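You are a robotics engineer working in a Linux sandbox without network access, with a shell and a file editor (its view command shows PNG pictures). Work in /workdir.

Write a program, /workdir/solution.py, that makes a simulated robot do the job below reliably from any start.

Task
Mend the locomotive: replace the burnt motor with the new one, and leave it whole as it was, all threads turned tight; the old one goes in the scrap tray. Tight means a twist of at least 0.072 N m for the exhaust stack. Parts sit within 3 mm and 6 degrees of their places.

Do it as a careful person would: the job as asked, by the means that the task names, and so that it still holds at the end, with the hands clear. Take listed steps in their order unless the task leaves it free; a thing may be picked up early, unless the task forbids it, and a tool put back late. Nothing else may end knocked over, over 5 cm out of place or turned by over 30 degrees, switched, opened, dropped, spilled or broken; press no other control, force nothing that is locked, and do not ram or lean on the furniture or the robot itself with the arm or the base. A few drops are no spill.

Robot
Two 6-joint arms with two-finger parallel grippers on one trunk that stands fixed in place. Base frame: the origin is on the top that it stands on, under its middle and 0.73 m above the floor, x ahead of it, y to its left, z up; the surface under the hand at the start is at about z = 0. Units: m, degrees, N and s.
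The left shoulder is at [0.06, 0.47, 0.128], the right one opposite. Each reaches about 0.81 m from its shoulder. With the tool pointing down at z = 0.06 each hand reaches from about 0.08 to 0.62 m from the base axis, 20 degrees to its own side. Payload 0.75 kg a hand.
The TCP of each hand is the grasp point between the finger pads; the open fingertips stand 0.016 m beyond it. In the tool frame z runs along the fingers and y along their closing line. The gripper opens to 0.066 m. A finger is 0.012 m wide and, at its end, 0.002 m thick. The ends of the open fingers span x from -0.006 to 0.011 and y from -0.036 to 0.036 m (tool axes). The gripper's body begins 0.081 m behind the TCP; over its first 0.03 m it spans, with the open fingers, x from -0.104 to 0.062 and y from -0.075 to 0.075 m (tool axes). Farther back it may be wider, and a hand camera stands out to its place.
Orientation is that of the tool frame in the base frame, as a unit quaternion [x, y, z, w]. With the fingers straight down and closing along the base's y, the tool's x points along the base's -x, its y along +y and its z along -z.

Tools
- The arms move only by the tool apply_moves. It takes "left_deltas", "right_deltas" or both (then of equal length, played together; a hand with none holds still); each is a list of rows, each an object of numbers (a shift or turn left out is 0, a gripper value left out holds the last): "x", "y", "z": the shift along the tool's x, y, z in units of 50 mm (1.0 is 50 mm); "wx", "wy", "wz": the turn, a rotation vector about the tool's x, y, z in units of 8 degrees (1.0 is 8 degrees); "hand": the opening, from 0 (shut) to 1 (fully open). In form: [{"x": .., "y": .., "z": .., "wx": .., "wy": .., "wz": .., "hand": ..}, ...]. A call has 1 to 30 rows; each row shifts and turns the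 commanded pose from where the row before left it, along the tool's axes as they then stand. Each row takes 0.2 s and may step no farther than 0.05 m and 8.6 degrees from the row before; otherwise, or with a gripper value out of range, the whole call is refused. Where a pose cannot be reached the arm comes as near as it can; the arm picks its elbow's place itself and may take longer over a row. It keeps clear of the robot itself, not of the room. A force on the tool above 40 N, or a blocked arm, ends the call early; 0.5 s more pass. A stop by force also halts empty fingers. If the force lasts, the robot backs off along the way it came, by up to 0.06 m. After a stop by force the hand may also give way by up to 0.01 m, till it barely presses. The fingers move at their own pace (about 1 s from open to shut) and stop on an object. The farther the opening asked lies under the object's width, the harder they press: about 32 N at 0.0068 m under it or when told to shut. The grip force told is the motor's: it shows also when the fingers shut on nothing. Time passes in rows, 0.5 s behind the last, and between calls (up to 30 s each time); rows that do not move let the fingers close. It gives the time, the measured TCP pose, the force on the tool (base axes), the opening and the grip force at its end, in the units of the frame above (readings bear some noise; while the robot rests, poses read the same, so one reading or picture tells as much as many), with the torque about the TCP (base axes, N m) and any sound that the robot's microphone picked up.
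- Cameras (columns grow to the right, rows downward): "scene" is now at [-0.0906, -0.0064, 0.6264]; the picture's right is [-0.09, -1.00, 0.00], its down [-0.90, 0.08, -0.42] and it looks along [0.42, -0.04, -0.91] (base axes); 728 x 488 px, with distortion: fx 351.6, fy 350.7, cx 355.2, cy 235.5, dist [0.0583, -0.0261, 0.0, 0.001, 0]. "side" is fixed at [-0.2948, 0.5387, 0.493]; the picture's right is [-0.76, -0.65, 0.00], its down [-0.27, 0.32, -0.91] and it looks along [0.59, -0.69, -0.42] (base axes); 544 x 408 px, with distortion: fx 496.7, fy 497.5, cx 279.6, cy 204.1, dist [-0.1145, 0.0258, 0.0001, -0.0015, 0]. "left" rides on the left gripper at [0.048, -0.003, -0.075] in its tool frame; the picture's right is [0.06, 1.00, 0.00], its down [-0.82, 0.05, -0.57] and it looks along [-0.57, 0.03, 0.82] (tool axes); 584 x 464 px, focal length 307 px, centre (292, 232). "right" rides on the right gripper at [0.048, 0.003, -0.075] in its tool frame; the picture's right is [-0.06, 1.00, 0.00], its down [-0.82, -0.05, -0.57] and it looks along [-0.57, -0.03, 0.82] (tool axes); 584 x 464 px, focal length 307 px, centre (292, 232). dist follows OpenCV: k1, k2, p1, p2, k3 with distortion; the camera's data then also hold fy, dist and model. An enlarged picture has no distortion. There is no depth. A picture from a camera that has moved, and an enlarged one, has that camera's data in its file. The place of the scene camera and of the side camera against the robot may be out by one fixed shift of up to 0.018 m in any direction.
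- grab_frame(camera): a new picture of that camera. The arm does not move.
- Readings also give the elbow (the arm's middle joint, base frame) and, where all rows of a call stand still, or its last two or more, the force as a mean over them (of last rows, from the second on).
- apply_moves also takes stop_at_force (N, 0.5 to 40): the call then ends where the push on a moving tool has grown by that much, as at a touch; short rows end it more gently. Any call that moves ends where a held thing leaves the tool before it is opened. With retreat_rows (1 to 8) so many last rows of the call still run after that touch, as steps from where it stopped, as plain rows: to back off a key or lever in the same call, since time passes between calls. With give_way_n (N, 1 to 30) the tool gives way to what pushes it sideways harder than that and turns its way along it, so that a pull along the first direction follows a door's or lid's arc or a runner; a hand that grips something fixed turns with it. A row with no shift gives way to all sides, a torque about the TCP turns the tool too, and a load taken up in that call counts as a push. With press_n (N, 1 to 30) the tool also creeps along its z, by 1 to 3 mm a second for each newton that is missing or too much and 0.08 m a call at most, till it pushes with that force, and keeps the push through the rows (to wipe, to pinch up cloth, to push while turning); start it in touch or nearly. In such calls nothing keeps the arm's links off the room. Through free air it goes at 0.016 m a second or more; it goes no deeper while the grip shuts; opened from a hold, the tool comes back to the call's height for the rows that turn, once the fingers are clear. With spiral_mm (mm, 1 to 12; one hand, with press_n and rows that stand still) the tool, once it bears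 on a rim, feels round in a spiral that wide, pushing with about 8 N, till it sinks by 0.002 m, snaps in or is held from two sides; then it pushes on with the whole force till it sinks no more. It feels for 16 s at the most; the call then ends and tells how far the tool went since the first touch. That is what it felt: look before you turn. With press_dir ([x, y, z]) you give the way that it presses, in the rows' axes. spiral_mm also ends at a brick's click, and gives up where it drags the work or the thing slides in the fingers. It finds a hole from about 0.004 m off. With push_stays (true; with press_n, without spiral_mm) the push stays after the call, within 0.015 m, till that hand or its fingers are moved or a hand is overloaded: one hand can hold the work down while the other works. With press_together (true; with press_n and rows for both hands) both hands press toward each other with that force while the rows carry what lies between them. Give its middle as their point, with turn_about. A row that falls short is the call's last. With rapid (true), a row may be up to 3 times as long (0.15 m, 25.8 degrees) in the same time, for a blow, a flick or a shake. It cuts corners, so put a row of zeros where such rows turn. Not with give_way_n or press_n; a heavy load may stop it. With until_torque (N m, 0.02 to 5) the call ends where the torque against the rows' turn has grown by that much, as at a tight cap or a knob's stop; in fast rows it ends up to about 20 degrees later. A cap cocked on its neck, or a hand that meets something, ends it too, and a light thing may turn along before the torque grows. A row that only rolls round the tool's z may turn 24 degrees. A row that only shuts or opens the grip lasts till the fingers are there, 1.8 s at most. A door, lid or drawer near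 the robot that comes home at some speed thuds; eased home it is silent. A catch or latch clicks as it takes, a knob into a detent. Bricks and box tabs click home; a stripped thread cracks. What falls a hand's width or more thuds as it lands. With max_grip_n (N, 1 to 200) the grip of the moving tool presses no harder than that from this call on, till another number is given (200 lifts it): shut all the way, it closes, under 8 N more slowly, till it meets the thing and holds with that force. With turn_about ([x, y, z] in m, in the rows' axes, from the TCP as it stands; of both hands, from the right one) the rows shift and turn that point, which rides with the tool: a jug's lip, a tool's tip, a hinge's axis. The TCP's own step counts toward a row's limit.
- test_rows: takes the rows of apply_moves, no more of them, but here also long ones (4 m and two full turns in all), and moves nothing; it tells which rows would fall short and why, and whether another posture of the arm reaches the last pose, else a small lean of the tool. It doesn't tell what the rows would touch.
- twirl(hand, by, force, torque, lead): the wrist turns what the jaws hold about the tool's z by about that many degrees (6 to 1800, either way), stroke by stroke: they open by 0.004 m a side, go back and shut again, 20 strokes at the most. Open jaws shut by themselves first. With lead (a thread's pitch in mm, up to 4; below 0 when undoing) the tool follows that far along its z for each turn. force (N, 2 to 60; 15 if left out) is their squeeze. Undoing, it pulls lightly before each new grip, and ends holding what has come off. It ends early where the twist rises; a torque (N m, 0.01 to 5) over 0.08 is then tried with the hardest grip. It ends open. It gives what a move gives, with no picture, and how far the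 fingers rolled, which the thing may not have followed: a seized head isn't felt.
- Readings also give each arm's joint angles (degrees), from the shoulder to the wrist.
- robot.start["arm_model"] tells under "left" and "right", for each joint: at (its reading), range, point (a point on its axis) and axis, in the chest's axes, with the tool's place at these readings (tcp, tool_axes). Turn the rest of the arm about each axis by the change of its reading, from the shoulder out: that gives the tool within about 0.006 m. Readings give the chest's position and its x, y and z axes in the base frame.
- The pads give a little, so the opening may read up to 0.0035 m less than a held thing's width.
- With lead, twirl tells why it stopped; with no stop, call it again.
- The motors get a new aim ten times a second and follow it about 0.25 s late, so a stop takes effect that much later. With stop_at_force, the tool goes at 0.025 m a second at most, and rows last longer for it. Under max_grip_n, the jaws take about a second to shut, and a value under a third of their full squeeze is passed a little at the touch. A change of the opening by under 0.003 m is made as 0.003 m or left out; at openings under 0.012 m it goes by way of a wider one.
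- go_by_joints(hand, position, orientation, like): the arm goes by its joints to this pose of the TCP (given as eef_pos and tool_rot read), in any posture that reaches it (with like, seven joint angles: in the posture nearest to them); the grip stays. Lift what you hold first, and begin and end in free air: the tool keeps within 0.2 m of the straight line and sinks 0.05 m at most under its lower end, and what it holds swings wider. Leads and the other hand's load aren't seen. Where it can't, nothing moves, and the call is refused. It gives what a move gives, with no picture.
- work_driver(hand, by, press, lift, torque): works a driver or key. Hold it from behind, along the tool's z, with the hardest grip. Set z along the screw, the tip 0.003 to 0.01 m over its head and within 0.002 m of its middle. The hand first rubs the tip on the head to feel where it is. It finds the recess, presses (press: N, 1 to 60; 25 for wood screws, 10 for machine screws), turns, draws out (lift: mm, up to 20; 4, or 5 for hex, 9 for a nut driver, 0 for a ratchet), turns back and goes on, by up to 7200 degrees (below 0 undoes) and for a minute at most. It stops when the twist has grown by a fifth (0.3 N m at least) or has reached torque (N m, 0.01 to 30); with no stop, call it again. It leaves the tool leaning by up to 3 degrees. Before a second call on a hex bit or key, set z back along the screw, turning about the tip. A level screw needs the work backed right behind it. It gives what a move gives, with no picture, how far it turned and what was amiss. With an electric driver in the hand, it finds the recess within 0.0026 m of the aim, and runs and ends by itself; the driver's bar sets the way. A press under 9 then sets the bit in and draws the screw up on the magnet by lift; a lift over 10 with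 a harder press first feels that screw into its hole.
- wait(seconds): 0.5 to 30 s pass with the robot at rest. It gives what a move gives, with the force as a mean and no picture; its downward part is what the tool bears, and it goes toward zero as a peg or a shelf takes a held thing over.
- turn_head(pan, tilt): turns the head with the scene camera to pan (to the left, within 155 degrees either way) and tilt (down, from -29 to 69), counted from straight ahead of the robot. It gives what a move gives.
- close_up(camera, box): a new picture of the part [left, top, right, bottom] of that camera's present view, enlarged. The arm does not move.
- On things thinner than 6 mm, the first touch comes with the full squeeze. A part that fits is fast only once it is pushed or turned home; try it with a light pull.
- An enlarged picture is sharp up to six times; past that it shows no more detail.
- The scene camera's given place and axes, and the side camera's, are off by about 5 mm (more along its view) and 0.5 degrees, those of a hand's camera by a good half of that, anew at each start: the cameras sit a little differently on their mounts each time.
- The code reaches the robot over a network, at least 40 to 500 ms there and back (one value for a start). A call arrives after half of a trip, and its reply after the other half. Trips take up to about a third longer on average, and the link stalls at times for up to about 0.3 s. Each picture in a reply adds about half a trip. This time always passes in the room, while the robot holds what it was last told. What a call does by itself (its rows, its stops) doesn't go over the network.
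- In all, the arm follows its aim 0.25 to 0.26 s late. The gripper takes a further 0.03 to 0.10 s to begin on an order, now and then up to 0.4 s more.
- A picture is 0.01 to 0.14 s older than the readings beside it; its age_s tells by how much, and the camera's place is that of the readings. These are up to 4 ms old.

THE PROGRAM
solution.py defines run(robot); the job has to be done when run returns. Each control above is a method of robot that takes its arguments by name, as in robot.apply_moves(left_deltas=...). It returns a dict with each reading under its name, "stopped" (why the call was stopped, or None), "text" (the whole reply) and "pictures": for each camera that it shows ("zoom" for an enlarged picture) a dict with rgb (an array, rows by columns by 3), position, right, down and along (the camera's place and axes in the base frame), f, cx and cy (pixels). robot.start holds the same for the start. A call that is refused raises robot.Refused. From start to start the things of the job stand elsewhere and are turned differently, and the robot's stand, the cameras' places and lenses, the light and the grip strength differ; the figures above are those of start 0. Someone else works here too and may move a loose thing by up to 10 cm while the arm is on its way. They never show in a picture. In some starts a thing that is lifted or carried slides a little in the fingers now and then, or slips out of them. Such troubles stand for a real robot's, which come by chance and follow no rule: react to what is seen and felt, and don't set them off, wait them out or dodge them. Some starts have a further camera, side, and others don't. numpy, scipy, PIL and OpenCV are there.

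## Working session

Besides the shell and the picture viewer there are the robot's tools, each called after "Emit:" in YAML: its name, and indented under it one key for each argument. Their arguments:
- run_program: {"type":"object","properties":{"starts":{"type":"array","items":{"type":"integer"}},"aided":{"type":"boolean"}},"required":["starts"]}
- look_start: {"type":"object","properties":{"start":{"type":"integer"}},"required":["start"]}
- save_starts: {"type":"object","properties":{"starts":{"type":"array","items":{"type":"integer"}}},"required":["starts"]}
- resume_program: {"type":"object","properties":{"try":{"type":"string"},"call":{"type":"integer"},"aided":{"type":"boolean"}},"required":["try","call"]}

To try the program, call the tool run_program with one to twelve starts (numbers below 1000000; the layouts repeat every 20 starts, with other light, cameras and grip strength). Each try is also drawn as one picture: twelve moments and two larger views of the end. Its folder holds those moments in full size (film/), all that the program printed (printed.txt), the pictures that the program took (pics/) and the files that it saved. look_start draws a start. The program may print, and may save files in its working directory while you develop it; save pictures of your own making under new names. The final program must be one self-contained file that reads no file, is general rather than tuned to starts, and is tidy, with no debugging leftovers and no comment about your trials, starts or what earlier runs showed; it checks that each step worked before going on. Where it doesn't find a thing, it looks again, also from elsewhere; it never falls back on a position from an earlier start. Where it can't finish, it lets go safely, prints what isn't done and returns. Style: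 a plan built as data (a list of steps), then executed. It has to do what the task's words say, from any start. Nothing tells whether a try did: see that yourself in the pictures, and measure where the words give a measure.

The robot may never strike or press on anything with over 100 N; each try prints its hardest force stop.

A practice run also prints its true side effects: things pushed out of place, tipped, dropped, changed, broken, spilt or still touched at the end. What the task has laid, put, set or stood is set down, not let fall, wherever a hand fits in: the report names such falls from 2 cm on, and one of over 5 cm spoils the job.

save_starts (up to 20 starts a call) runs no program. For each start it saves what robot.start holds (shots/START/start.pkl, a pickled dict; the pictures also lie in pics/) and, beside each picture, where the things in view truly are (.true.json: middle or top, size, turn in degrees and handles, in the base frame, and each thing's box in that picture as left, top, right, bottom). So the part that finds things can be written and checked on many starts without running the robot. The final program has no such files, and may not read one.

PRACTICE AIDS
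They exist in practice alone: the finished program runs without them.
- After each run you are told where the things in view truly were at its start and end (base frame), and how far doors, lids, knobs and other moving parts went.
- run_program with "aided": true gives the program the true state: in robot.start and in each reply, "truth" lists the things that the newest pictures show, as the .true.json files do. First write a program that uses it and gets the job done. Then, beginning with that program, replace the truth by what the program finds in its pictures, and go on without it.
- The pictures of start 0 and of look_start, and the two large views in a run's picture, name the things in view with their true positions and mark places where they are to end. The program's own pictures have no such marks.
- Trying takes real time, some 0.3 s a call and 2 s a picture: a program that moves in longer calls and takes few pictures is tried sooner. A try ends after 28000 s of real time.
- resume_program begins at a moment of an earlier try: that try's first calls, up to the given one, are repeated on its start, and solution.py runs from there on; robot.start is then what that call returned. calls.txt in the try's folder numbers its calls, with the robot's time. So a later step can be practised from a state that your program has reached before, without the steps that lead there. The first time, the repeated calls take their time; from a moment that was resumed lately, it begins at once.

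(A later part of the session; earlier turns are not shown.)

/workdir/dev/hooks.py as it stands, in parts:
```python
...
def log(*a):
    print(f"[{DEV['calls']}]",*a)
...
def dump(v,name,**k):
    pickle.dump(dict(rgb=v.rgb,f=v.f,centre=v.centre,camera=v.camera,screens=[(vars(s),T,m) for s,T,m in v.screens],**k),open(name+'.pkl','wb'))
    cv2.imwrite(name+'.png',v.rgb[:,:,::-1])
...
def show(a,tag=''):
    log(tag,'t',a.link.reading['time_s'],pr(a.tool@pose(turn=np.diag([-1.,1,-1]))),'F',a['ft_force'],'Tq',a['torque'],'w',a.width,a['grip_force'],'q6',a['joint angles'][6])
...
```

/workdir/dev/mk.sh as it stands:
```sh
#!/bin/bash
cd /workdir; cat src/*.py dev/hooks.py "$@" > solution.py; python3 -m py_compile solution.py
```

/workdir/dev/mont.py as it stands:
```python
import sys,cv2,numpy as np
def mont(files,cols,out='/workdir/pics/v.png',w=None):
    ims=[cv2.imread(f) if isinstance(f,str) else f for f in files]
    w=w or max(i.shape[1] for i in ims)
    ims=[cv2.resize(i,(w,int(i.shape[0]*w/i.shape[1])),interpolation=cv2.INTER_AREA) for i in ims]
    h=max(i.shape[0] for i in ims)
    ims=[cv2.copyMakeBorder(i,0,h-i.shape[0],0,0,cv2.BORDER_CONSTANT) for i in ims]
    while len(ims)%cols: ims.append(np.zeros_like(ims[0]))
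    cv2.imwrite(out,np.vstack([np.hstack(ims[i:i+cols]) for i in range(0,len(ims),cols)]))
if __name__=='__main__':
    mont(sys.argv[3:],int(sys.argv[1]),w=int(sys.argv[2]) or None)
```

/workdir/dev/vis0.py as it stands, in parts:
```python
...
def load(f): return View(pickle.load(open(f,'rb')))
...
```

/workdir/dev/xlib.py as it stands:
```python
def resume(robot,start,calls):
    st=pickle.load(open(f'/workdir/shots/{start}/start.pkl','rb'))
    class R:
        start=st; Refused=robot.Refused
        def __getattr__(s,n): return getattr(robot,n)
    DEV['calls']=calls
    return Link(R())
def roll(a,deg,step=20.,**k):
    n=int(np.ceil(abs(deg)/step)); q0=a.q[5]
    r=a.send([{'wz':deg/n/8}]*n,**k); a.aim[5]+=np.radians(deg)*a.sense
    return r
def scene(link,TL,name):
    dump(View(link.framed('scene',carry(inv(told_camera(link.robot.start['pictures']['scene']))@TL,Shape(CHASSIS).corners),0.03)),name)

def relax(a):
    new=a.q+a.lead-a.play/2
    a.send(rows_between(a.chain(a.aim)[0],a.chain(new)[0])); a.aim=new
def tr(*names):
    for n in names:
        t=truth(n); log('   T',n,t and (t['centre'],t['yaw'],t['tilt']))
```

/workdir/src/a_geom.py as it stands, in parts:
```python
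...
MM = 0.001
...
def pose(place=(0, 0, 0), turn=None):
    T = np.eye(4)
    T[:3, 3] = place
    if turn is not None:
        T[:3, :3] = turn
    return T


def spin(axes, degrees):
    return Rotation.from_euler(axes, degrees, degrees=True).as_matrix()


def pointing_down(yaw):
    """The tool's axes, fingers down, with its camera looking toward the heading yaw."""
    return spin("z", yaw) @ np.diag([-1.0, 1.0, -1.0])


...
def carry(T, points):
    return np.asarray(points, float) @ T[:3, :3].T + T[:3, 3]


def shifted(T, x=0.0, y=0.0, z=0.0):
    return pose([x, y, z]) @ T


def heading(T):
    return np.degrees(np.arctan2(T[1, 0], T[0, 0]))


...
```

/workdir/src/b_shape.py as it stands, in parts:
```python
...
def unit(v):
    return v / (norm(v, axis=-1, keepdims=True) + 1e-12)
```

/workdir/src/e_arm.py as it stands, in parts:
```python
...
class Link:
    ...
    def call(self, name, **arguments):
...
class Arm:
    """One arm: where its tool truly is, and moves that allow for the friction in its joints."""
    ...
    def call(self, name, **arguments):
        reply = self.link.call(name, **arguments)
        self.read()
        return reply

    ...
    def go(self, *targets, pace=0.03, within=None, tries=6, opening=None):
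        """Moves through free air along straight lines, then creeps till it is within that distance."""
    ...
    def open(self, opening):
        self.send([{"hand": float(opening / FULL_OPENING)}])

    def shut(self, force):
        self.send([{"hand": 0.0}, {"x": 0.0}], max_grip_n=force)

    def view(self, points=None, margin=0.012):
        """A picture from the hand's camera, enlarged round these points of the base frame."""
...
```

View /workdir/pics/v.png

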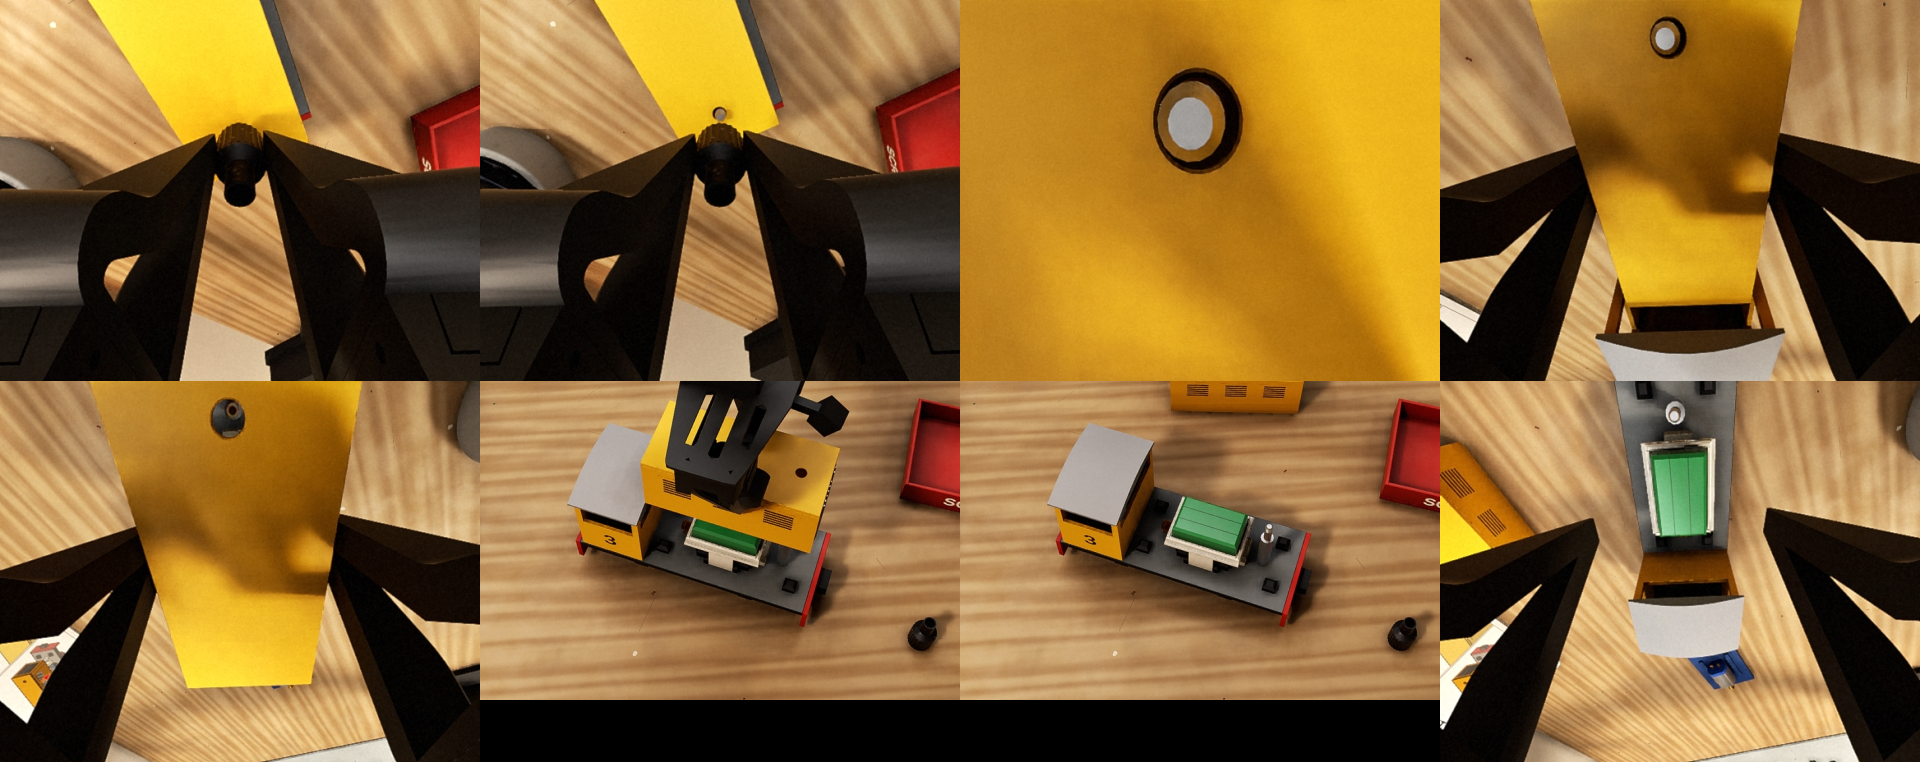

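```bash
cd /workdir; cat >> dev/xlib.py <<'E'
def orbit(a,TL,centre,name,views,dist,half=0.05,row=110):
    c=carry(TL,centre)
    for i,(yaw,tilt) in enumerate(views):
        R=pointing_down(heading(TL)+yaw)@spin('y',-tilt)
        ray=unit(a.mount[:3,:3]@np.array([0,(row-232)/307,1]))
        B=pose(c-R@(a.mount[:3,3]+ray*dist),R)
        try: a.go(B)
        except Trouble as e: log('skip',name,i,e); continue
        relax(a)
        v=a.view(np.array([c]),half); dump(v,f'{name}{i}',TL=TL,tool=a.tool,q=a.q)
def setup12(robot,calls,run):
    link=resume(robot,12,calls); a=Arm(link,'right'); a.call('wait',seconds=0.5)
    a.mount=pose(np.array([46.7,2.8,-75])*MM,spin('xyz',[-35,-0.1,93.4]))
    a.bias=np.radians([0,-1.28,1.64,-0.68,1.36,-0.85,-0.48,1.58,-1.17,0.71])
    st=pickle.load(open(f'/workdir/runs/{run}/st.pkl','rb')); a.aim,a.lead,a.play=st['aim'],st['lead'],st['play']
    return link,a,st['TL']
def save(a,TL): pickle.dump(dict(TL=TL,aim=a.aim,lead=a.lead,play=a.play),open('st.pkl','wb'))
E
cat > dev/x5.py <<'E'
def run(robot):
    link,a,TL=setup12(robot,124,'012_start12')
    V=[(180,0),(135,25),(90,35),(45,25),(90,0),(180,35),(225,30),(270,30)]
    orbit(a,TL,[0.025,0,0.06],'A',V,0.19,0.07)
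    a.go(TL@pose([0.03,0,0.17],pointing_down(180)))
    G=pose([0.022,0,0.0855],pointing_down(180))@pose([-0.004,0,0])
    a.go(shifted(TL@G,z=0.03),within=0.001,tries=2,opening=0.05)
    a.go(TL@G,pace=0.006,within=0.001,tries=1); relax(a); show(a); dump(a.view(),'g0'); a.shut(15); show(a); dump(a.view(),'g1')
    a.go(shifted(TL@G,z=0.01),pace=0.002); show(a); dump(a.view(),'g2'); tr('battery pack','motor clip','diesel locomotive')
    a.go(shifted(TL@G,z=0.07),pace=0.01); show(a); dump(a.view(),'g3'); tr('battery pack','motor clip','diesel locomotive')
    P=pose([0.11,-0.14,0.0215],pointing_down(30))
    a.go(shifted(P,z=0.13)); a.go(shifted(P,z=0.01),within=0.001,tries=1); a.go(shifted(P,z=-0.002),pace=0.002); show(a); a.open(0.05); a.go(shifted(P,z=0.16),pace=0.015,opening=0.066)
    orbit(a,TL,[0.025,0,0.055],'B',V,0.19,0.06)
    a.go(TL@pose([0.03,0,0.17],pointing_down(180))); save(a,TL)
    tr('battery pack','motor clip','diesel locomotive')
E
dev/mk.sh dev/xlib.py dev/x5.py
```

```text
(no output)
```

Emit:
resume_program:
  try: "012_start12"
  call: 124
  aided: true

```text
start 12: the program ran to its end; ended at 496 s after 70 calls; force stops 0; side effects: none; picture: runs/013_start12/film.png
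truly, at the start (base frame, m): diesel locomotive middle [0.234, -0.039, 0.056], turned -114.0 degrees; new motor middle [0.306, 0.227, 0.017], turned -90.0 degrees; engine bonnet middle [0.223, -0.063, 0.065], turned -114.0 degrees; exhaust stack middle [0.206, -0.101, 0.11], turned -114.0 degrees; scrap tray top [0.294, -0.304, 0.004], turned -112.0 degrees; scrap tray middle [0.294, -0.304, 0.013], turned -112.0 degrees; motor rest middle [0.306, 0.22, 0.005], turned -90.0 degrees; locomotive leaflet middle [0.624, -0.107, 0.133], turned -88.0 degrees
truly, at the end (base frame, m): diesel locomotive middle [0.231, -0.042, 0.056], turned -115.0 degrees; new motor middle [0.306, 0.227, 0.017], turned -90.0 degrees; battery pack middle [0.114, -0.132, 0.008], turned -148.0 degrees; engine bonnet middle [0.41, -0.111, 0.027], turned -98.0 degrees; motor clip middle [0.222, -0.062, 0.053], turned -115.0 degrees; exhaust stack middle [0.139, -0.21, 0.018], turned -13.0 degrees; burnt motor middle [0.225, -0.055, 0.049], turned -115.0 degrees; scrap tray top [0.294, -0.304, 0.004], turned -112.0 degrees; scrap tray middle [0.294, -0.304, 0.013], turned -112.0 degrees; motor rest middle [0.306, 0.22, 0.005], turned -90.0 degrees; locomotive leaflet middle [0.624, -0.107, 0.133], turned -88.0 degrees
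[153]    go right calls 3 err [ 2.1 -1.   2.4 -0.1  0.3  0.4]
[155]    go right calls 2 err [ 0.8  0.9  1.   0.   0.1 -0.1]
[156]  t 432.6 [213.6 -68.9  85.1  -0.3   0.2  62.5] F [2.6, 6.3, 1.1] Tq [-0.3, 0.09, 0.0] w 0.0495 0.1 q6 7.5
[158] STOPPED apply_moves stopped in row 1 (right hand): the held thing left the tool; the commanded pose is now the measured one
[158] TEXT apply_moves ['stopped in row 1 (right hand): the held thing left the tool; the commanded pose is now the measured one']
[158]  t 434.5 [214.1 -68.9  86.2  -0.2   0.1  62.4] F [1.5, -0.3, -0.2] Tq [0.07, 0.02, -0.02] w 0.0316 11.7 q6 7.5
[160]  t 436.8 [215.7 -69.   94.2  -0.1   0.6  62.4] F [-1.3, 3.1, -6.0] Tq [0.21, -0.14, 0.04] w 0.0313 16.3 q6 7.3
[161]    T battery pack ([0.223, -0.062, 0.08], -115.0, 0)
[161]    T motor clip ([0.222, -0.062, 0.053], -115.0, 0)
[161]    T diesel locomotive ([0.231, -0.042, 0.056], -115.0, 0)
[162]  t 439.5 [213.  -68.3 154.8  -0.3   0.4  62.4] F [1.0, 1.6, -5.7] Tq [0.29, -0.07, 0.01] w 0.0313 16.0 q6 7.8
[163]    T battery pack ([0.22, -0.061, 0.141], -115.0, 1)
[163]    T motor clip ([0.222, -0.062, 0.053], -115.0, 0)
[163]    T diesel locomotive ([0.231, -0.042, 0.056], -115.0, 0)
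[166]    go right calls 2 err [-1.3  2.4 -0.3  0.2 -0.4  0.3]
[167]  t 448.6 [ 109.3 -140.6   20.8    0.1    0.    29.7] F [-0.4, 2.2, 16.7] Tq [-0.45, 0.13, 0.0] w 0.0313 16.1 q6 52.3
[194]    T battery pack ([0.114, -0.132, 0.008], -148.0, 0)
[194]    T motor clip ([0.222, -0.062, 0.053], -115.0, 0)
[194]    T diesel locomotive ([0.231, -0.042, 0.056], -115.0, 0)
```

```bash
cd /workdir; cd dev; R=../runs/013_start12; python3 mont.py 4 500 $R/A?.png $R/B?.png $R/g?.png
```

```text
(no output)
```

View /workdir/pics/v.png

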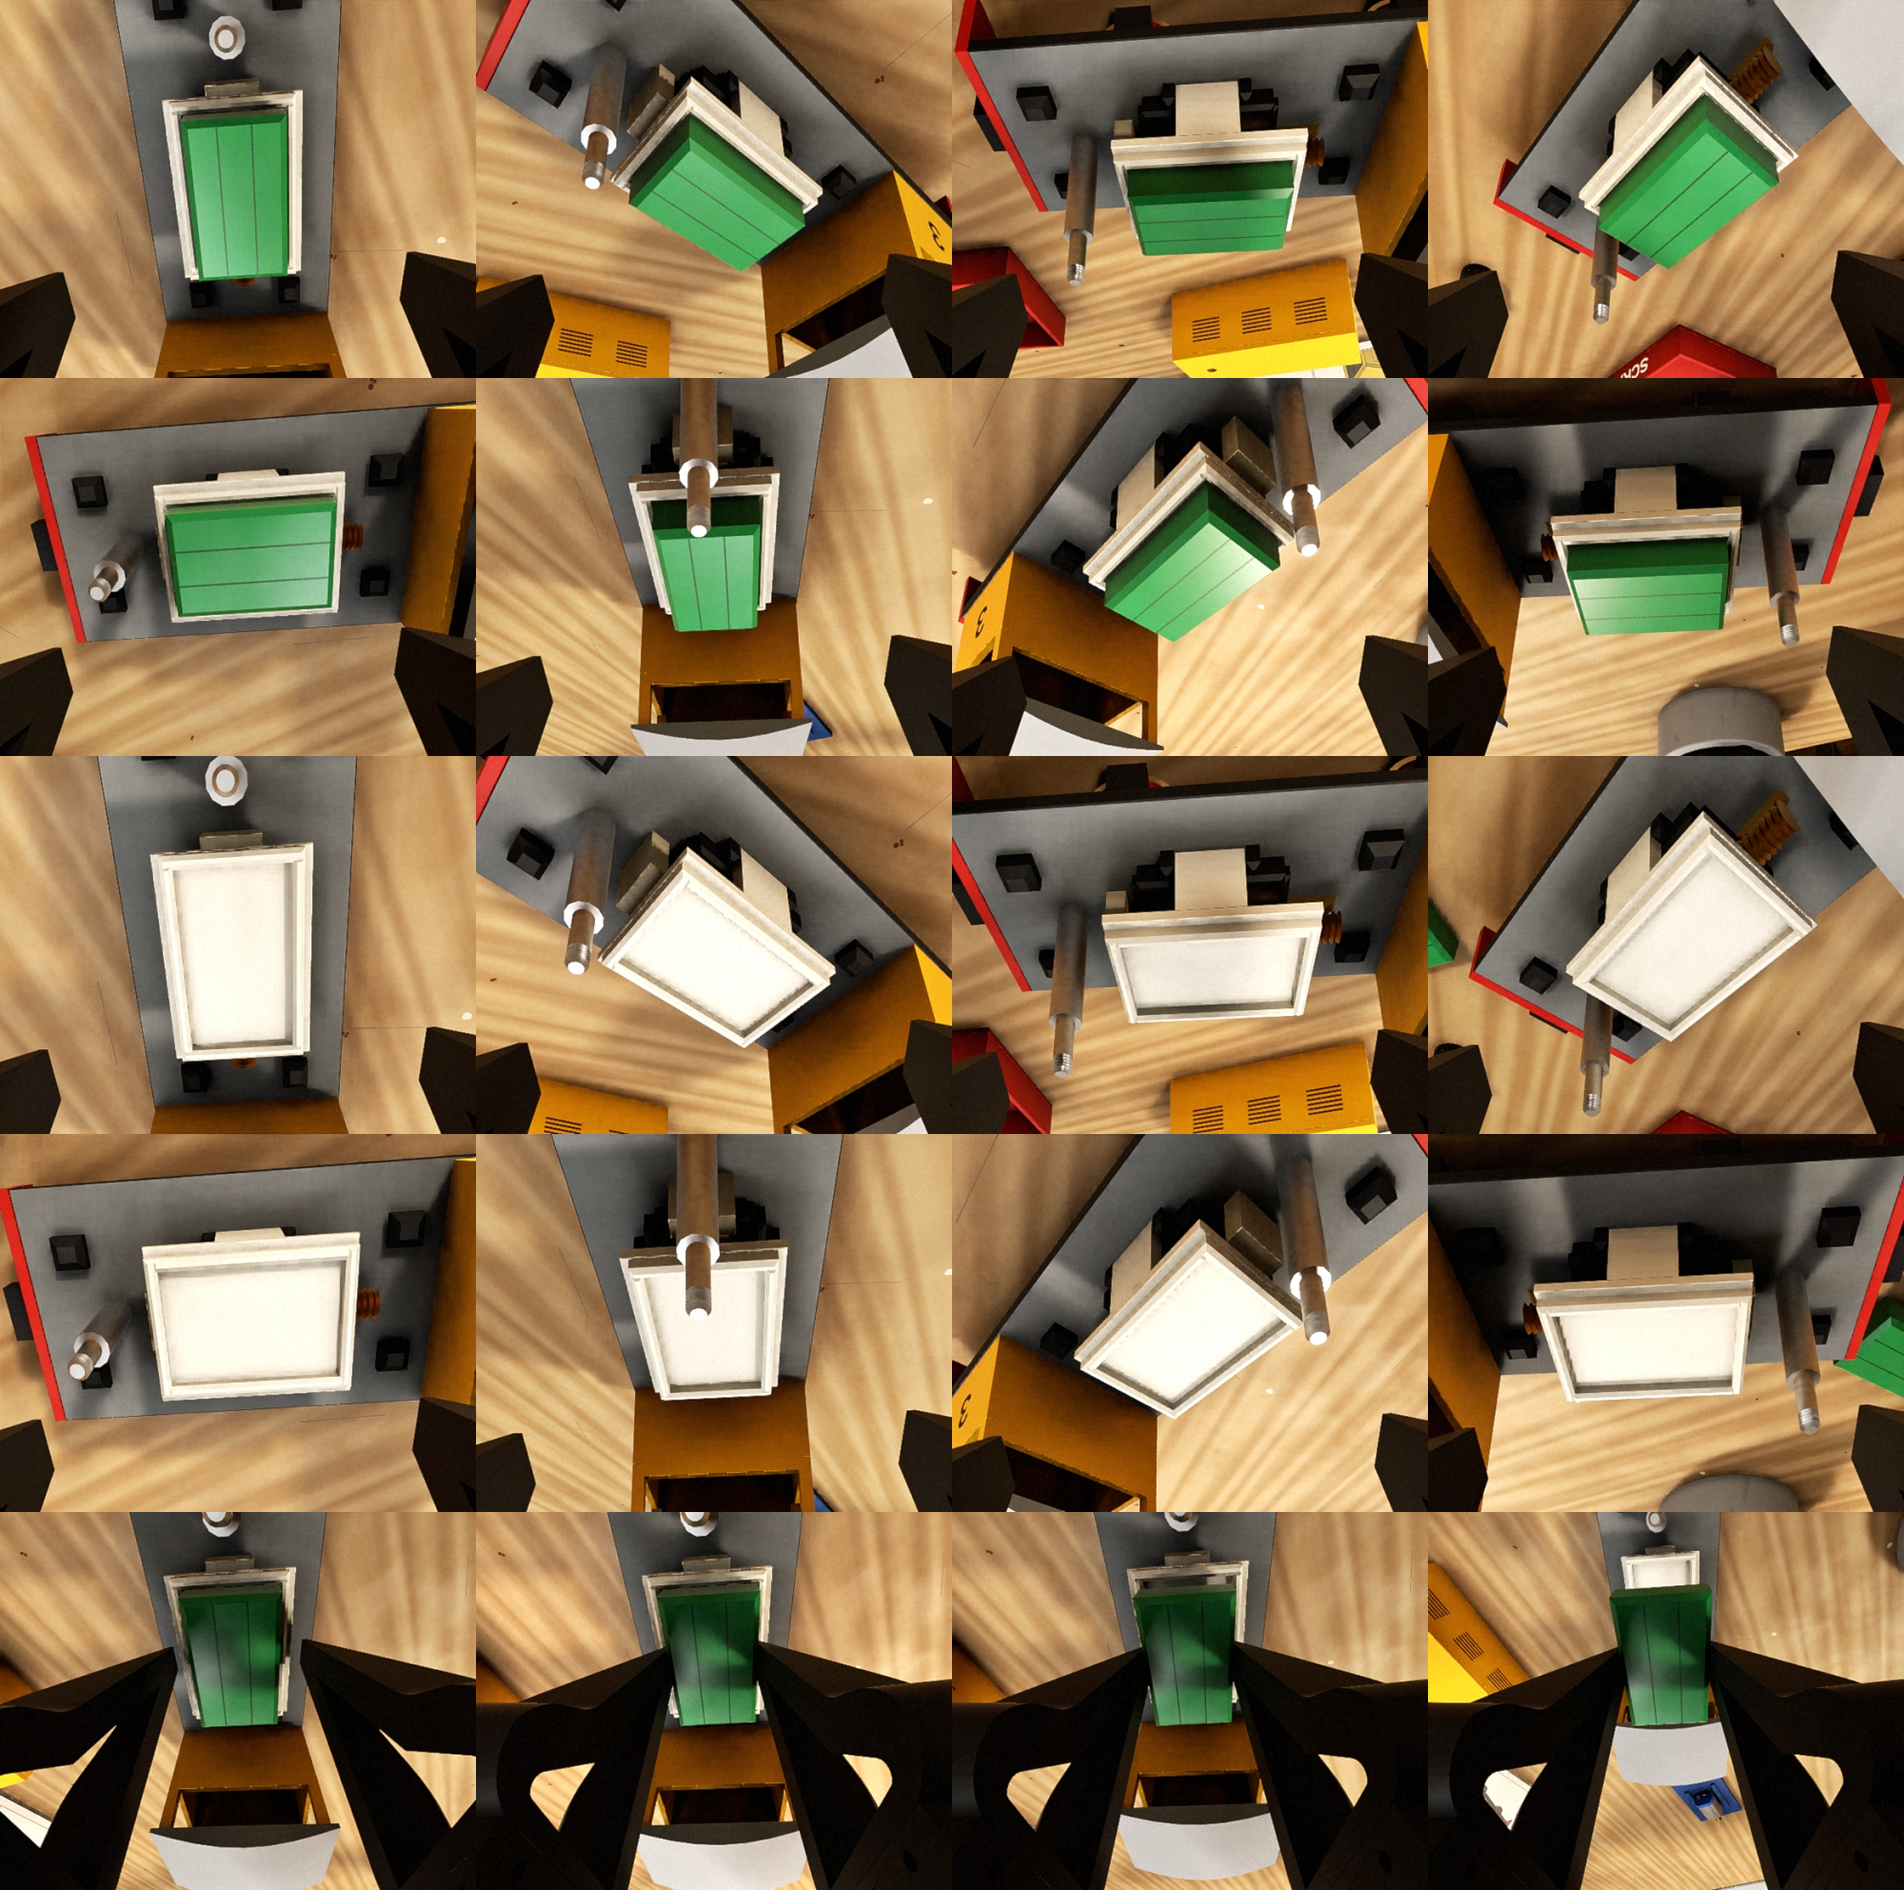

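```bash
cd /workdir; cat > dev/x6.py <<'E'
def run(robot):
    link,a,TL=setup12(robot,194,'013_start12')
    V=[(180,0),(135,25),(90,35),(45,25),(90,0),(180,35),(225,30),(270,30),(90,-10)]
    G=pose([0.022,0,0.070],pointing_down(180))@pose([-0.003,0,0])
    a.go(shifted(TL@G,z=0.03),opening=0.062)
    a.go(TL@G,pace=0.006); relax(a); show(a); dump(a.view(),'g0'); a.shut(15); show(a); dump(a.view(),'g1')
    a.go(shifted(TL@G,z=0.01),pace=0.002); show(a); dump(a.view(),'g2'); tr('burnt motor','motor clip','diesel locomotive')
    a.go(shifted(TL@G,z=0.07),pace=0.01); show(a); dump(a.view(),'g3'); tr('burnt motor','motor clip','diesel locomotive')
    P=pose([0.26,-0.195,0.032],pointing_down(0))
    a.go(shifted(P,z=0.13)); a.go(shifted(P,z=0.01)); a.go(shifted(P,z=-0.002),pace=0.002); show(a); a.open(0.062); a.go(shifted(P,z=0.16),pace=0.015,opening=0.066)
    orbit(a,pose([0.26,-0.195,0]),[0,0,0.015],'K',[(0,0),(0,45),(90,50),(45,40)],0.16,0.045)
    orbit(a,TL,[0.02,0,0.045],'C',V,0.18,0.05)
    a.go(TL@pose([0.03,0,0.17],pointing_down(180)))
    G=pose([0.022,0,0.0635],pointing_down(180))@pose([-0.003,0,0])
    a.go(shifted(TL@G,z=0.03),opening=0.04)
    a.go(TL@G,pace=0.006); relax(a); show(a); dump(a.view(),'h0'); a.shut(15); show(a); dump(a.view(),'h1')
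    a.go(shifted(TL@G,z=0.01),pace=0.002); show(a); dump(a.view(),'h2'); tr('burnt motor','motor clip','diesel locomotive')
    a.go(shifted(TL@G,z=0.08),pace=0.01); show(a); dump(a.view(),'h3'); tr('burnt motor','motor clip','diesel locomotive')
    P=pose([0.286,-0.312,0.0295],pointing_down(68))
    a.go(shifted(P,z=0.13)); a.go(shifted(P,z=0.01)); a.go(shifted(P,z=-0.002),pace=0.002); show(a); a.open(0.045); a.go(shifted(P,z=0.16),pace=0.015); a.open(0.066)
    orbit(a,pose([0.286,-0.312,0],spin('z',68)),[0,0,0.015],'M',[(0,0),(0,35),(-90,30),(-45,30)],0.16,0.045)
    orbit(a,TL,[0.02,0,0.042],'D',V,0.18,0.05)
    a.go(TL@pose([0.03,0,0.17],pointing_down(180))); save(a,TL)
    tr('burnt motor','motor clip','diesel locomotive')
E
dev/mk.sh dev/xlib.py dev/x6.py
```

```text
(no output)
```

Emit:
resume_program:
  try: "013_start12"
  call: 194
  aided: true

```text
start 12: the program ran to its end; ended at 691 s after 112 calls; force stops 0; side effects: none; picture: runs/014_start12/film.png
truly, at the start (base frame, m): diesel locomotive middle [0.234, -0.039, 0.056], turned -114.0 degrees; new motor middle [0.306, 0.227, 0.017], turned -90.0 degrees; engine bonnet middle [0.223, -0.063, 0.065], turned -114.0 degrees; exhaust stack middle [0.206, -0.101, 0.11], turned -114.0 degrees; scrap tray top [0.294, -0.304, 0.004], turned -112.0 degrees; scrap tray middle [0.294, -0.304, 0.013], turned -112.0 degrees; motor rest middle [0.306, 0.22, 0.005], turned -90.0 degrees; locomotive leaflet middle [0.624, -0.107, 0.133], turned -88.0 degrees
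truly, at the end (base frame, m): diesel locomotive middle [0.231, -0.042, 0.056], turned -115.0 degrees; new motor middle [0.306, 0.227, 0.017], turned -90.0 degrees; battery pack middle [0.114, -0.132, 0.008], turned -148.0 degrees; engine bonnet middle [0.41, -0.111, 0.027], turned -98.0 degrees; motor clip middle [0.269, -0.186, 0.015], turned -178.0 degrees; exhaust stack middle [0.139, -0.21, 0.018], turned -13.0 degrees; burnt motor middle [0.303, -0.298, 0.015], turned -109.0 degrees; scrap tray top [0.294, -0.305, 0.004], turned -112.0 degrees; scrap tray middle [0.294, -0.305, 0.013], turned -112.0 degrees; motor rest middle [0.306, 0.22, 0.005], turned -90.0 degrees; locomotive leaflet middle [0.624, -0.107, 0.133], turned -88.0 degrees
[198]  t 501.8 [214.6 -69.9  70.7  -0.4   0.4  62.5] F [1.5, 2.0, -0.4] Tq [-0.08, 0.08, -0.04] w 0.0621 0.1 q6 7.5
[200]  t 504.1 [214.3 -69.9  70.7  -0.4   0.4  62.5] F [1.8, 3.0, 0.7] Tq [-0.1, 0.1, -0.02] w 0.0445 12.8 q6 7.6
[202] TEXT apply_moves ['heard: pop']
[202]  t 506.5 [214.  -70.2  77.7  -0.3   0.4  62.4] F [-0.4, 0.8, -6.2] Tq [0.26, -0.15, 0.01] w 0.0445 13.0 q6 7.4
[203]    T burnt motor ([0.225, -0.055, 0.049], -115.0, 0)
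[203]    T motor clip ([0.221, -0.063, 0.06], -115.0, 0)
[203]    T diesel locomotive ([0.231, -0.042, 0.056], -115.0, 0)
[204]  t 509.2 [213.6 -70.4 141.1  -0.1   0.5  62.4] F [-0.2, 3.0, -5.1] Tq [0.12, -0.1, -0.02] w 0.0445 13.2 q6 7.4
[205]    T burnt motor ([0.225, -0.055, 0.049], -115.0, 0)
[205]    T motor clip ([0.221, -0.063, 0.125], -115.0, 0)
[205]    T diesel locomotive ([0.231, -0.042, 0.056], -115.0, 0)
[208]  t 516.7 [ 259.8 -194.6   31.2   -0.     0.1   -0.1] F [-0.7, 1.0, 8.4] Tq [-0.43, 0.26, 0.01] w 0.0445 12.5 q6 54.8
[216] skip K 2 the right hand cannot get there in a straight line
[251]  t 593.5 [213.1 -70.4  63.2  -0.2   0.3  62.5] F [-2.6, -3.7, -2.2] Tq [0.15, -0.12, 0.0] w 0.0393 0.1 q6 7.6
[253] STOPPED apply_moves stopped in row 2 (right hand): the held thing left the tool; the commanded pose is now the measured one
[253] TEXT apply_moves ['stopped in row 2 (right hand): the held thing left the tool; the commanded pose is now the measured one']
[253]  t 595.1 [213.2 -70.   64.5  -0.1   0.2  62.5] F [-1.1, -1.4, -0.2] Tq [-0.09, 0.05, -0.03] w 0.0275 7.5 q6 7.5
[255]  t 597.4 [215.  -71.7  70.9  -0.3   0.7  62.2] F [0.3, 1.6, -6.3] Tq [0.22, -0.15, -0.02] w 0.0272 13.0 q6 7.5
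[256]    T burnt motor ([0.225, -0.057, 0.055], -115.0, 1)
[256]    T motor clip ([0.269, -0.186, 0.015], -178.0, 0)
[256]    T diesel locomotive ([0.231, -0.042, 0.056], -115.0, 0)
[257]  t 600.4 [211.7 -69.8 144.2  -0.3   0.3  62.9] F [0.0, 1.4, -6.2] Tq [0.28, -0.06, 0.01] w 0.0272 12.8 q6 7.3
[258]    T burnt motor ([0.222, -0.055, 0.13], -115.0, 0)
[258]    T motor clip ([0.269, -0.186, 0.015], -178.0, 0)
[258]    T diesel locomotive ([0.231, -0.042, 0.056], -115.0, 0)
[261]  t 608.4 [ 287.  -312.    27.9   -0.3   -0.1   68.4] F [1.1, 0.7, 4.2] Tq [-0.13, 0.25, -0.05] w 0.0272 12.5 q6 -32.3
[306]    T burnt motor ([0.303, -0.298, 0.015], -109.0, 0)
[306]    T motor clip ([0.269, -0.186, 0.015], -178.0, 0)
[306]    T diesel locomotive ([0.231, -0.042, 0.056], -115.0, 0)
```

```bash
cd /workdir; cd dev; R=../runs/014_start12; python3 mont.py 4 480 $R/C[0-5].png $R/C7.png $R/C8.png $R/D[0-5].png $R/D7.png $R/D8.png; cp ../pics/v.png ../pics/v1.png;  python3 mont.py 4 480 $R/K?.png $R/g1.png $R/M?.png $R/g3.png $R/h0.png $R/h1.png $R/h3.png
```

```text
(no output)
```

View /workdir/pics/v1.png

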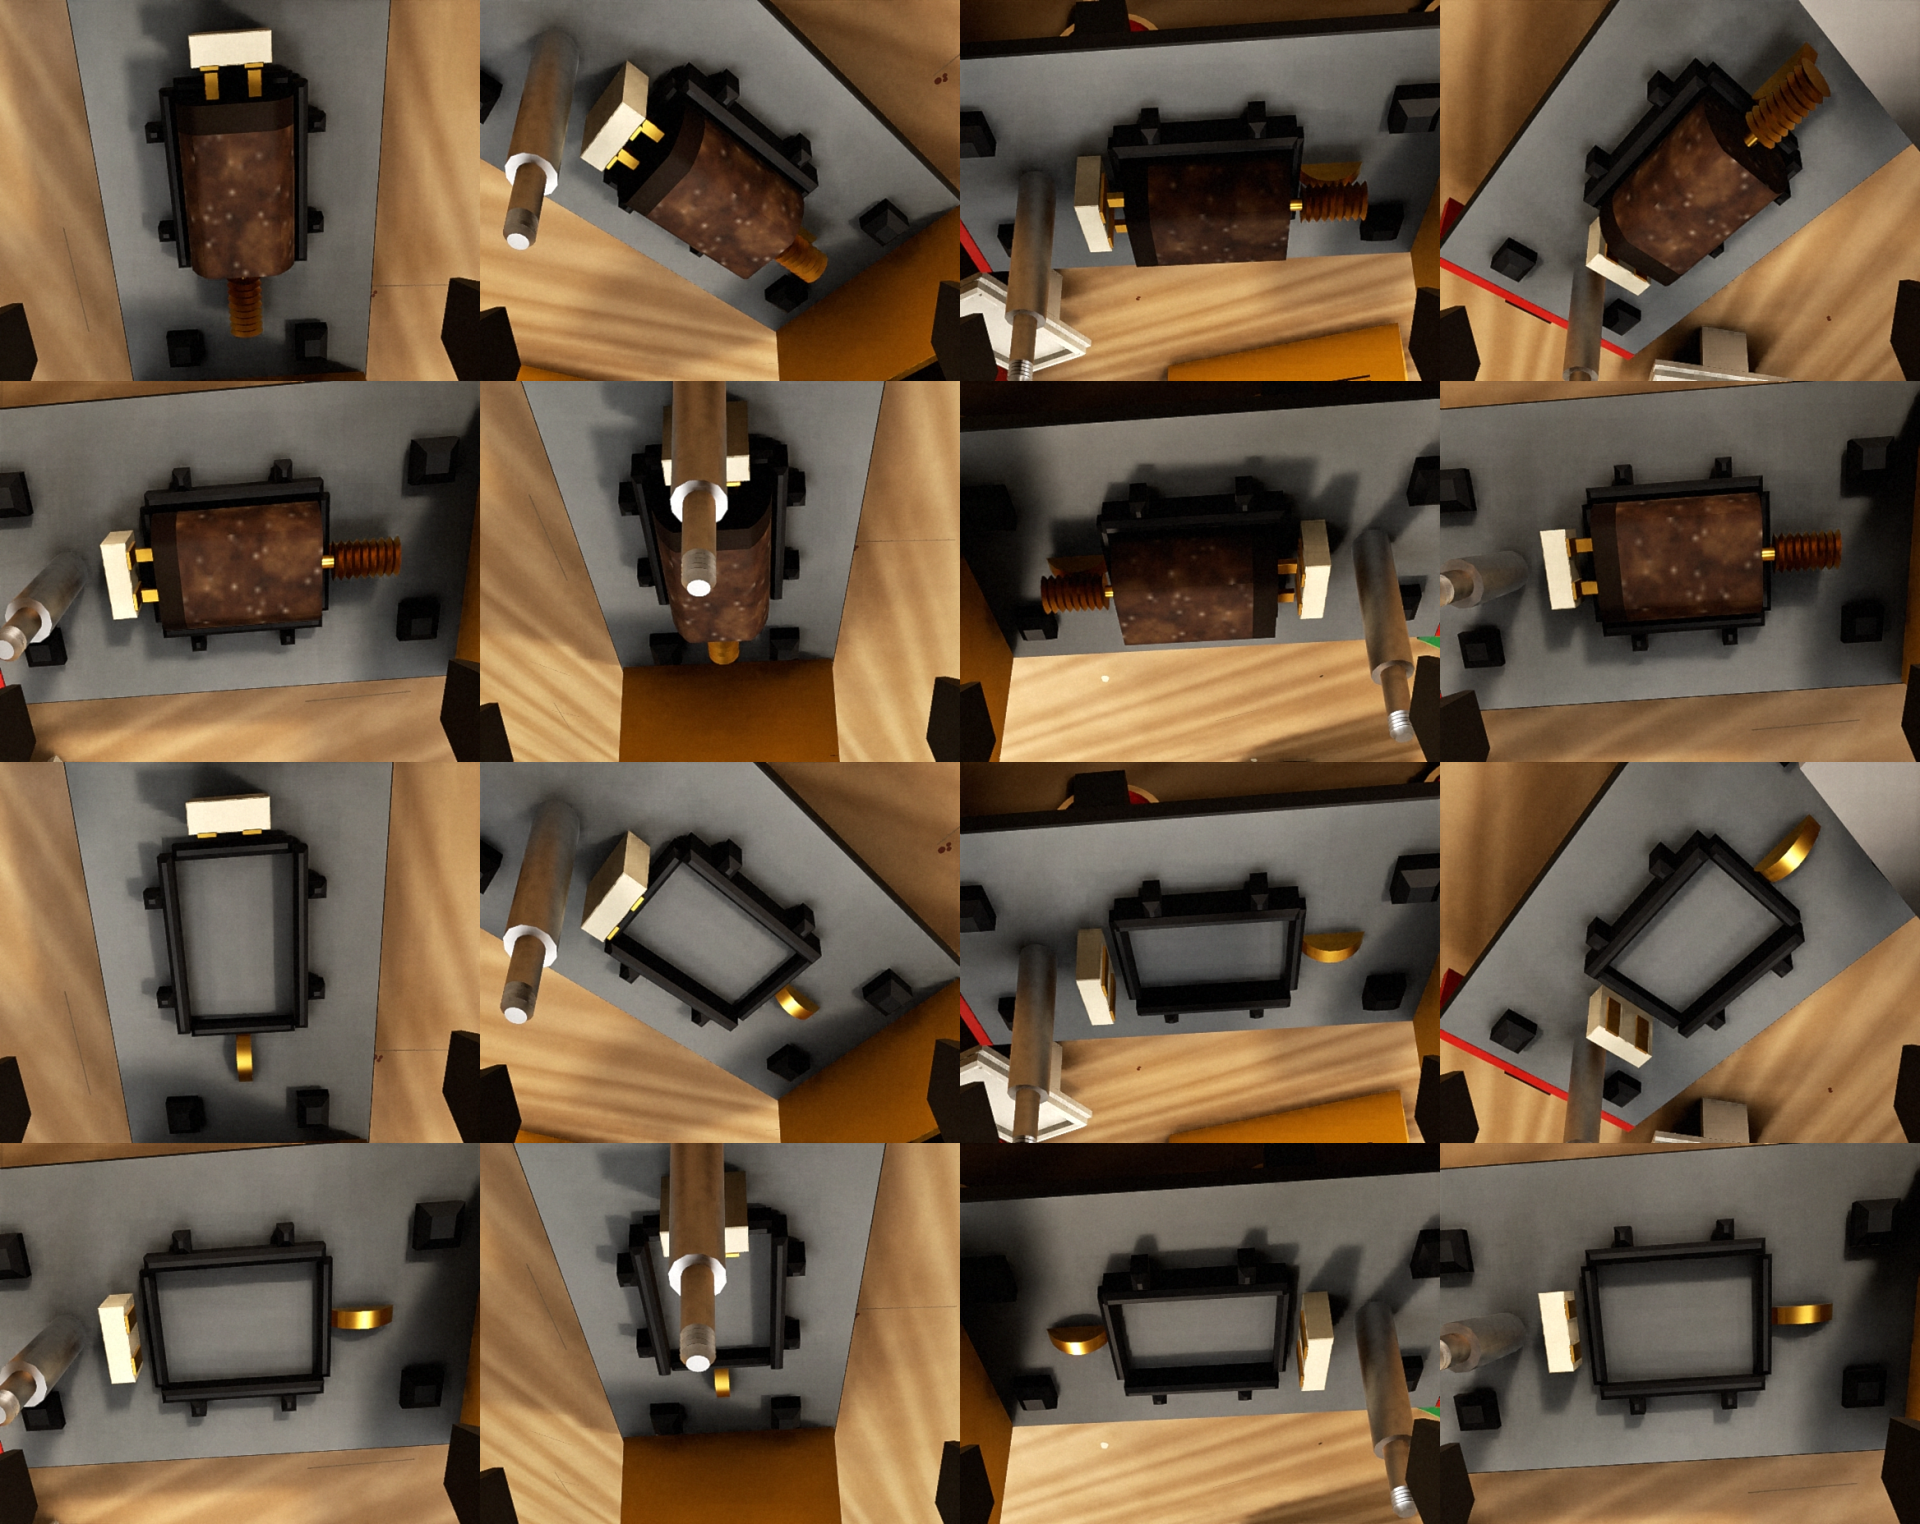

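View /workdir/pics/v.png

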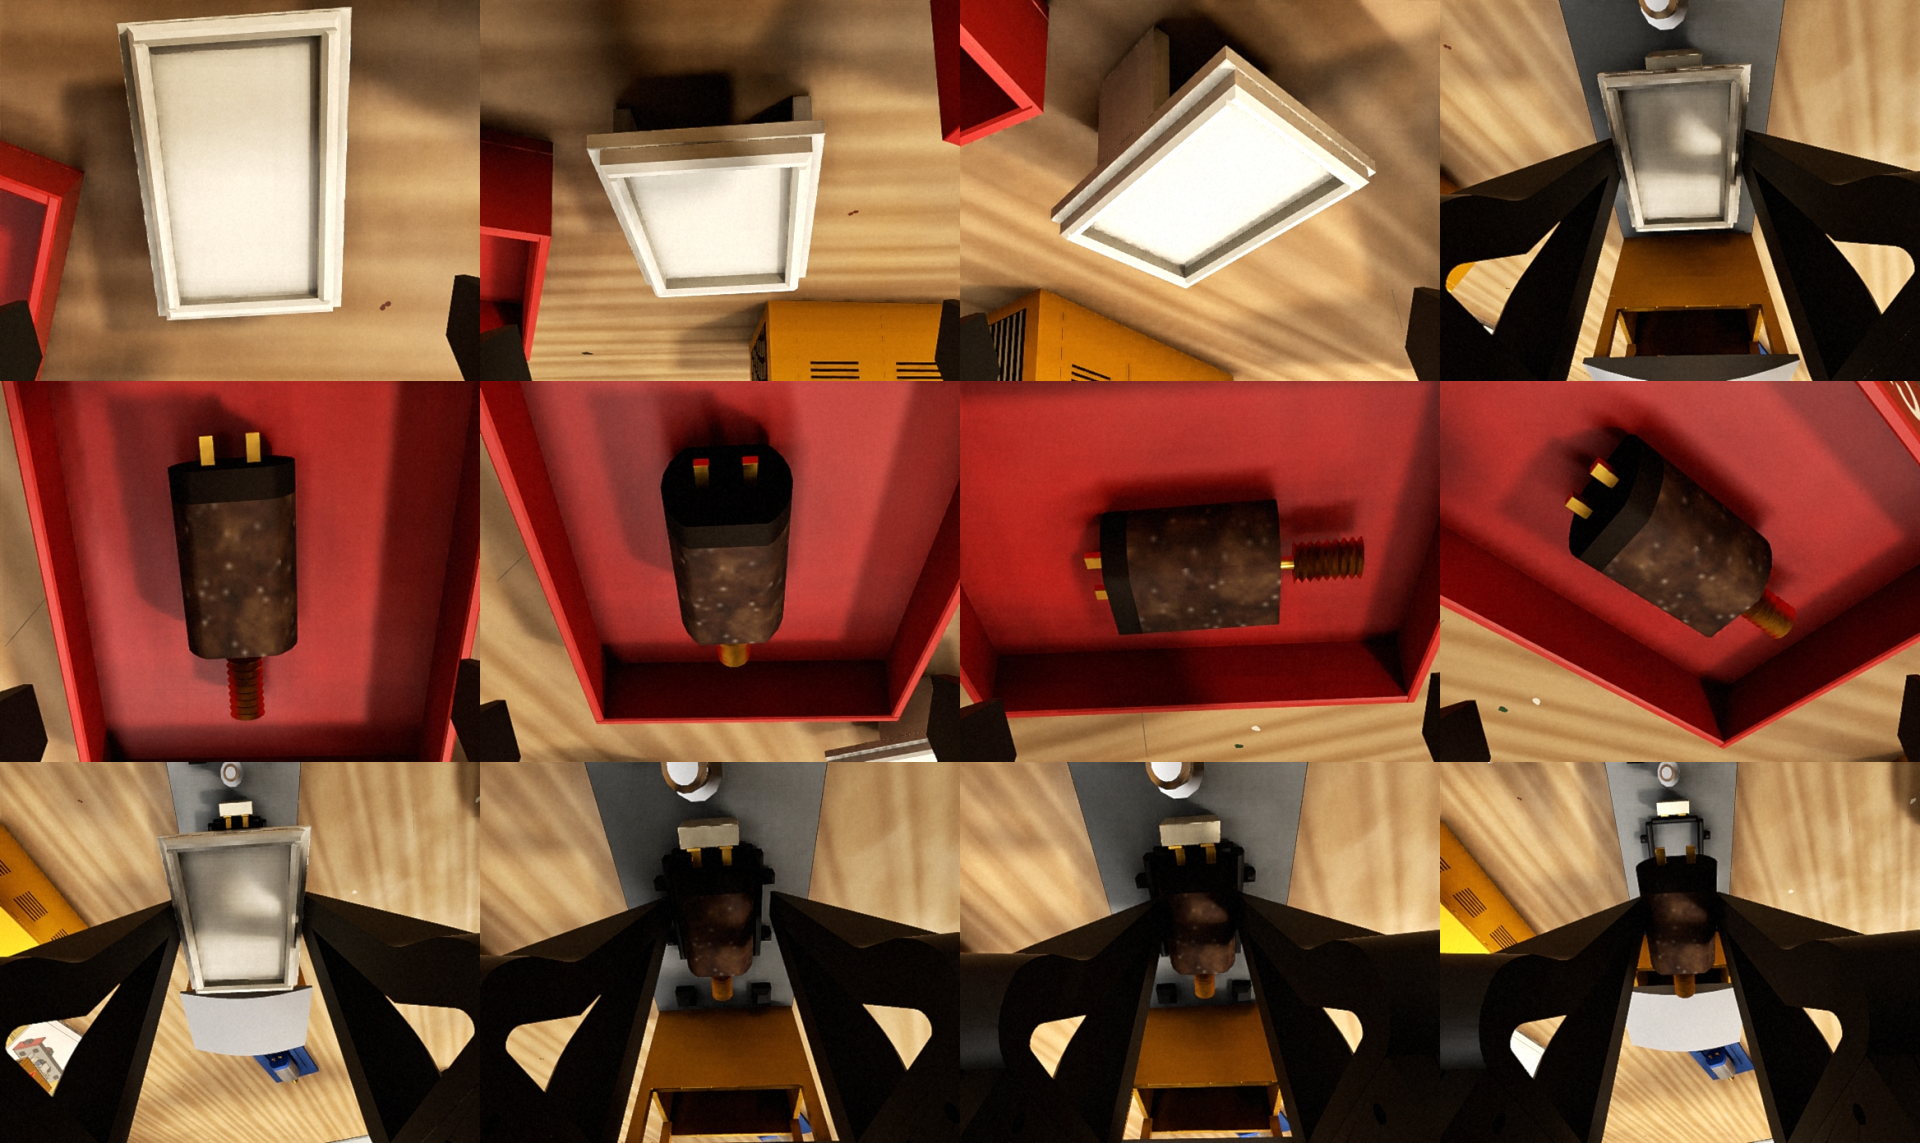

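```bash
cd /workdir/dev; cat geo.py | head -150; cat t6.py; wc vis0.py
```

```text
from vis0 import *
def fingers(w):
    S=[]
    for sg in (1,-1):
        for P in ([[11.5,-0.5,16.7],[0,-0.5,16.7],[11.5,2.5,16.7],[0,2.5,16.7],[17.5,17,-15],[-24,5,-48],[-24,30,-48],[17,5,-20],[-12,17,-15]],
                  [[17.5,5,-15],[17.5,17,-15],[28,3,-50],[28,45,-50],[0,3,-70],[0,45,-70],[-20,5,-45],[30,3,-62],[30,45,-62]]):
            P=np.array(P,float); P[:,1]=sg*(P[:,1]+w/2); S.append(P)
    return Model(S)
def focc(v,h='right'):
    return [(fingers(v.p['state'][h+'_gripper_width']*1000),inv(campose(h)),0.0015)]
P0=dict(dx=96,dy=38,dz0=34,bx=100,by=38,bz0=16,bz1=38.5,ky=8,kz0=20,kz1=28,cx0=-92,cx1=-40,cy=37,wz=75,rx0=-94,rx1=-38,ry=40,rz0=102,rz1=104,rz2=111,pw=5,
        b0=-36,b1=88,bw=28,bz=92,sx=68,sr=10,sz1=110,sz2=114,sr2=5.5,sz3=128)
P0.update(dx=95,dz0=33.5,bx=99,bz0=12,bz1=38,ky=9,kz0=20,kz1=31,wz=76.5,rx0=-95,rx1=-39,sr=9.7,sz1=111,sz2=114.3,sr2=5)
def chassis(p):
    S=[boxp(-p['dx'],p['dx'],-p['dy'],p['dy'],p['dz0'],38)]
    for sg in (1,-1):
        S.append(boxp(sg*p['dx'],sg*p['bx'],-p['by'],p['by'],p['bz0'],p['bz1']))
        S.append(boxp(sg*p['bx'],sg*108,-p['ky'],p['ky'],p['kz0'],p['kz1']))
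    S.append(boxp(p['cx0'],p['cx1'],-p['cy'],p['cy'],38,p['wz']))
    for x,sx in ((p['cx0'],1),(p['cx1'],-1)):
        for sg in (1,-1): S.append(boxp(x,x+sx*p['pw'],sg*p['cy'],sg*(p['cy']-p['pw']),p['wz'],p['rz0']))
    u=np.linspace(-1,1,9); prof=[(p['ry']*a,p['rz1']+(p['rz2']-p['rz1'])*(1-a*a)) for a in u]+[(p['ry'],p['rz0']),(-p['ry'],p['rz0'])]
    S.append(np.array([[x,y,z] for x in (p['rx0'],p['rx1']) for y,z in prof]))
    return S
def stack(p,x=None,z=0):
    x=p['sx'] if x is None else x
    return [cylp(x,0,p['sr'],92+z,p['sz1']+z),cylp(x,0,p['sr'],p['sz1']+z,p['sz2']+z,r1=p['sr2']),cylp(x,0,p['sr2'],p['sz2']+z,p['sz3']+z)]
def closed(p):
    return chassis(p)+[boxp(p['b0'],p['b1'],-p['bw'],p['bw'],38,p['bz'])]+stack(p),[],()
from geo import *
from mont import mont
TL=pose([0.234,-0.039,0],rz(-114)); p=P0; m=Model(*closed(p))
vs=[]
for f in ['../runs/004_start12/o%d.pkl'%i for i in (0,1,2,5,6,7,8,9,10)]+['../runs/003_start12/a0.pkl']:
    v=load(f); occ=focc(v); best=None
    rng=np.random.default_rng(0)
    for k in range(25):
        T0=inv(v.T)@TL@twist(np.r_[rng.normal(0,0.009,3),0,0,rng.normal(0,0.03)])
        T,g,r=fit(v,m,T0,occ,radii=(30,20,12,8,4,2),prior=(0.02,0.05))
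        if best is None or g>best[1]: best=(T,g)
    vs.append(dict(v=v,T=best[0],occ=occ)); print(f,best[1],pr(v.T@best[0]))
p=bundle(closed,p,[k for k in p if k not in('b0','b1','bw','bz','sz3')],vs,[8,8,6,6,5,4,4,3,3,2,2,2])
pickle.dump((p,vs),open('ext.pkl','wb'))
m=Model(*closed(p))
mont([draw(vs[i]['v'],[(m,vs[i]['T'])],1.5,vs[i]['occ'],gap=2) for i in (2,3,6,8)],2)
for o in vs: print(pr(o['v'].T@o['T']))
 159  478 9091 vis0.py
```

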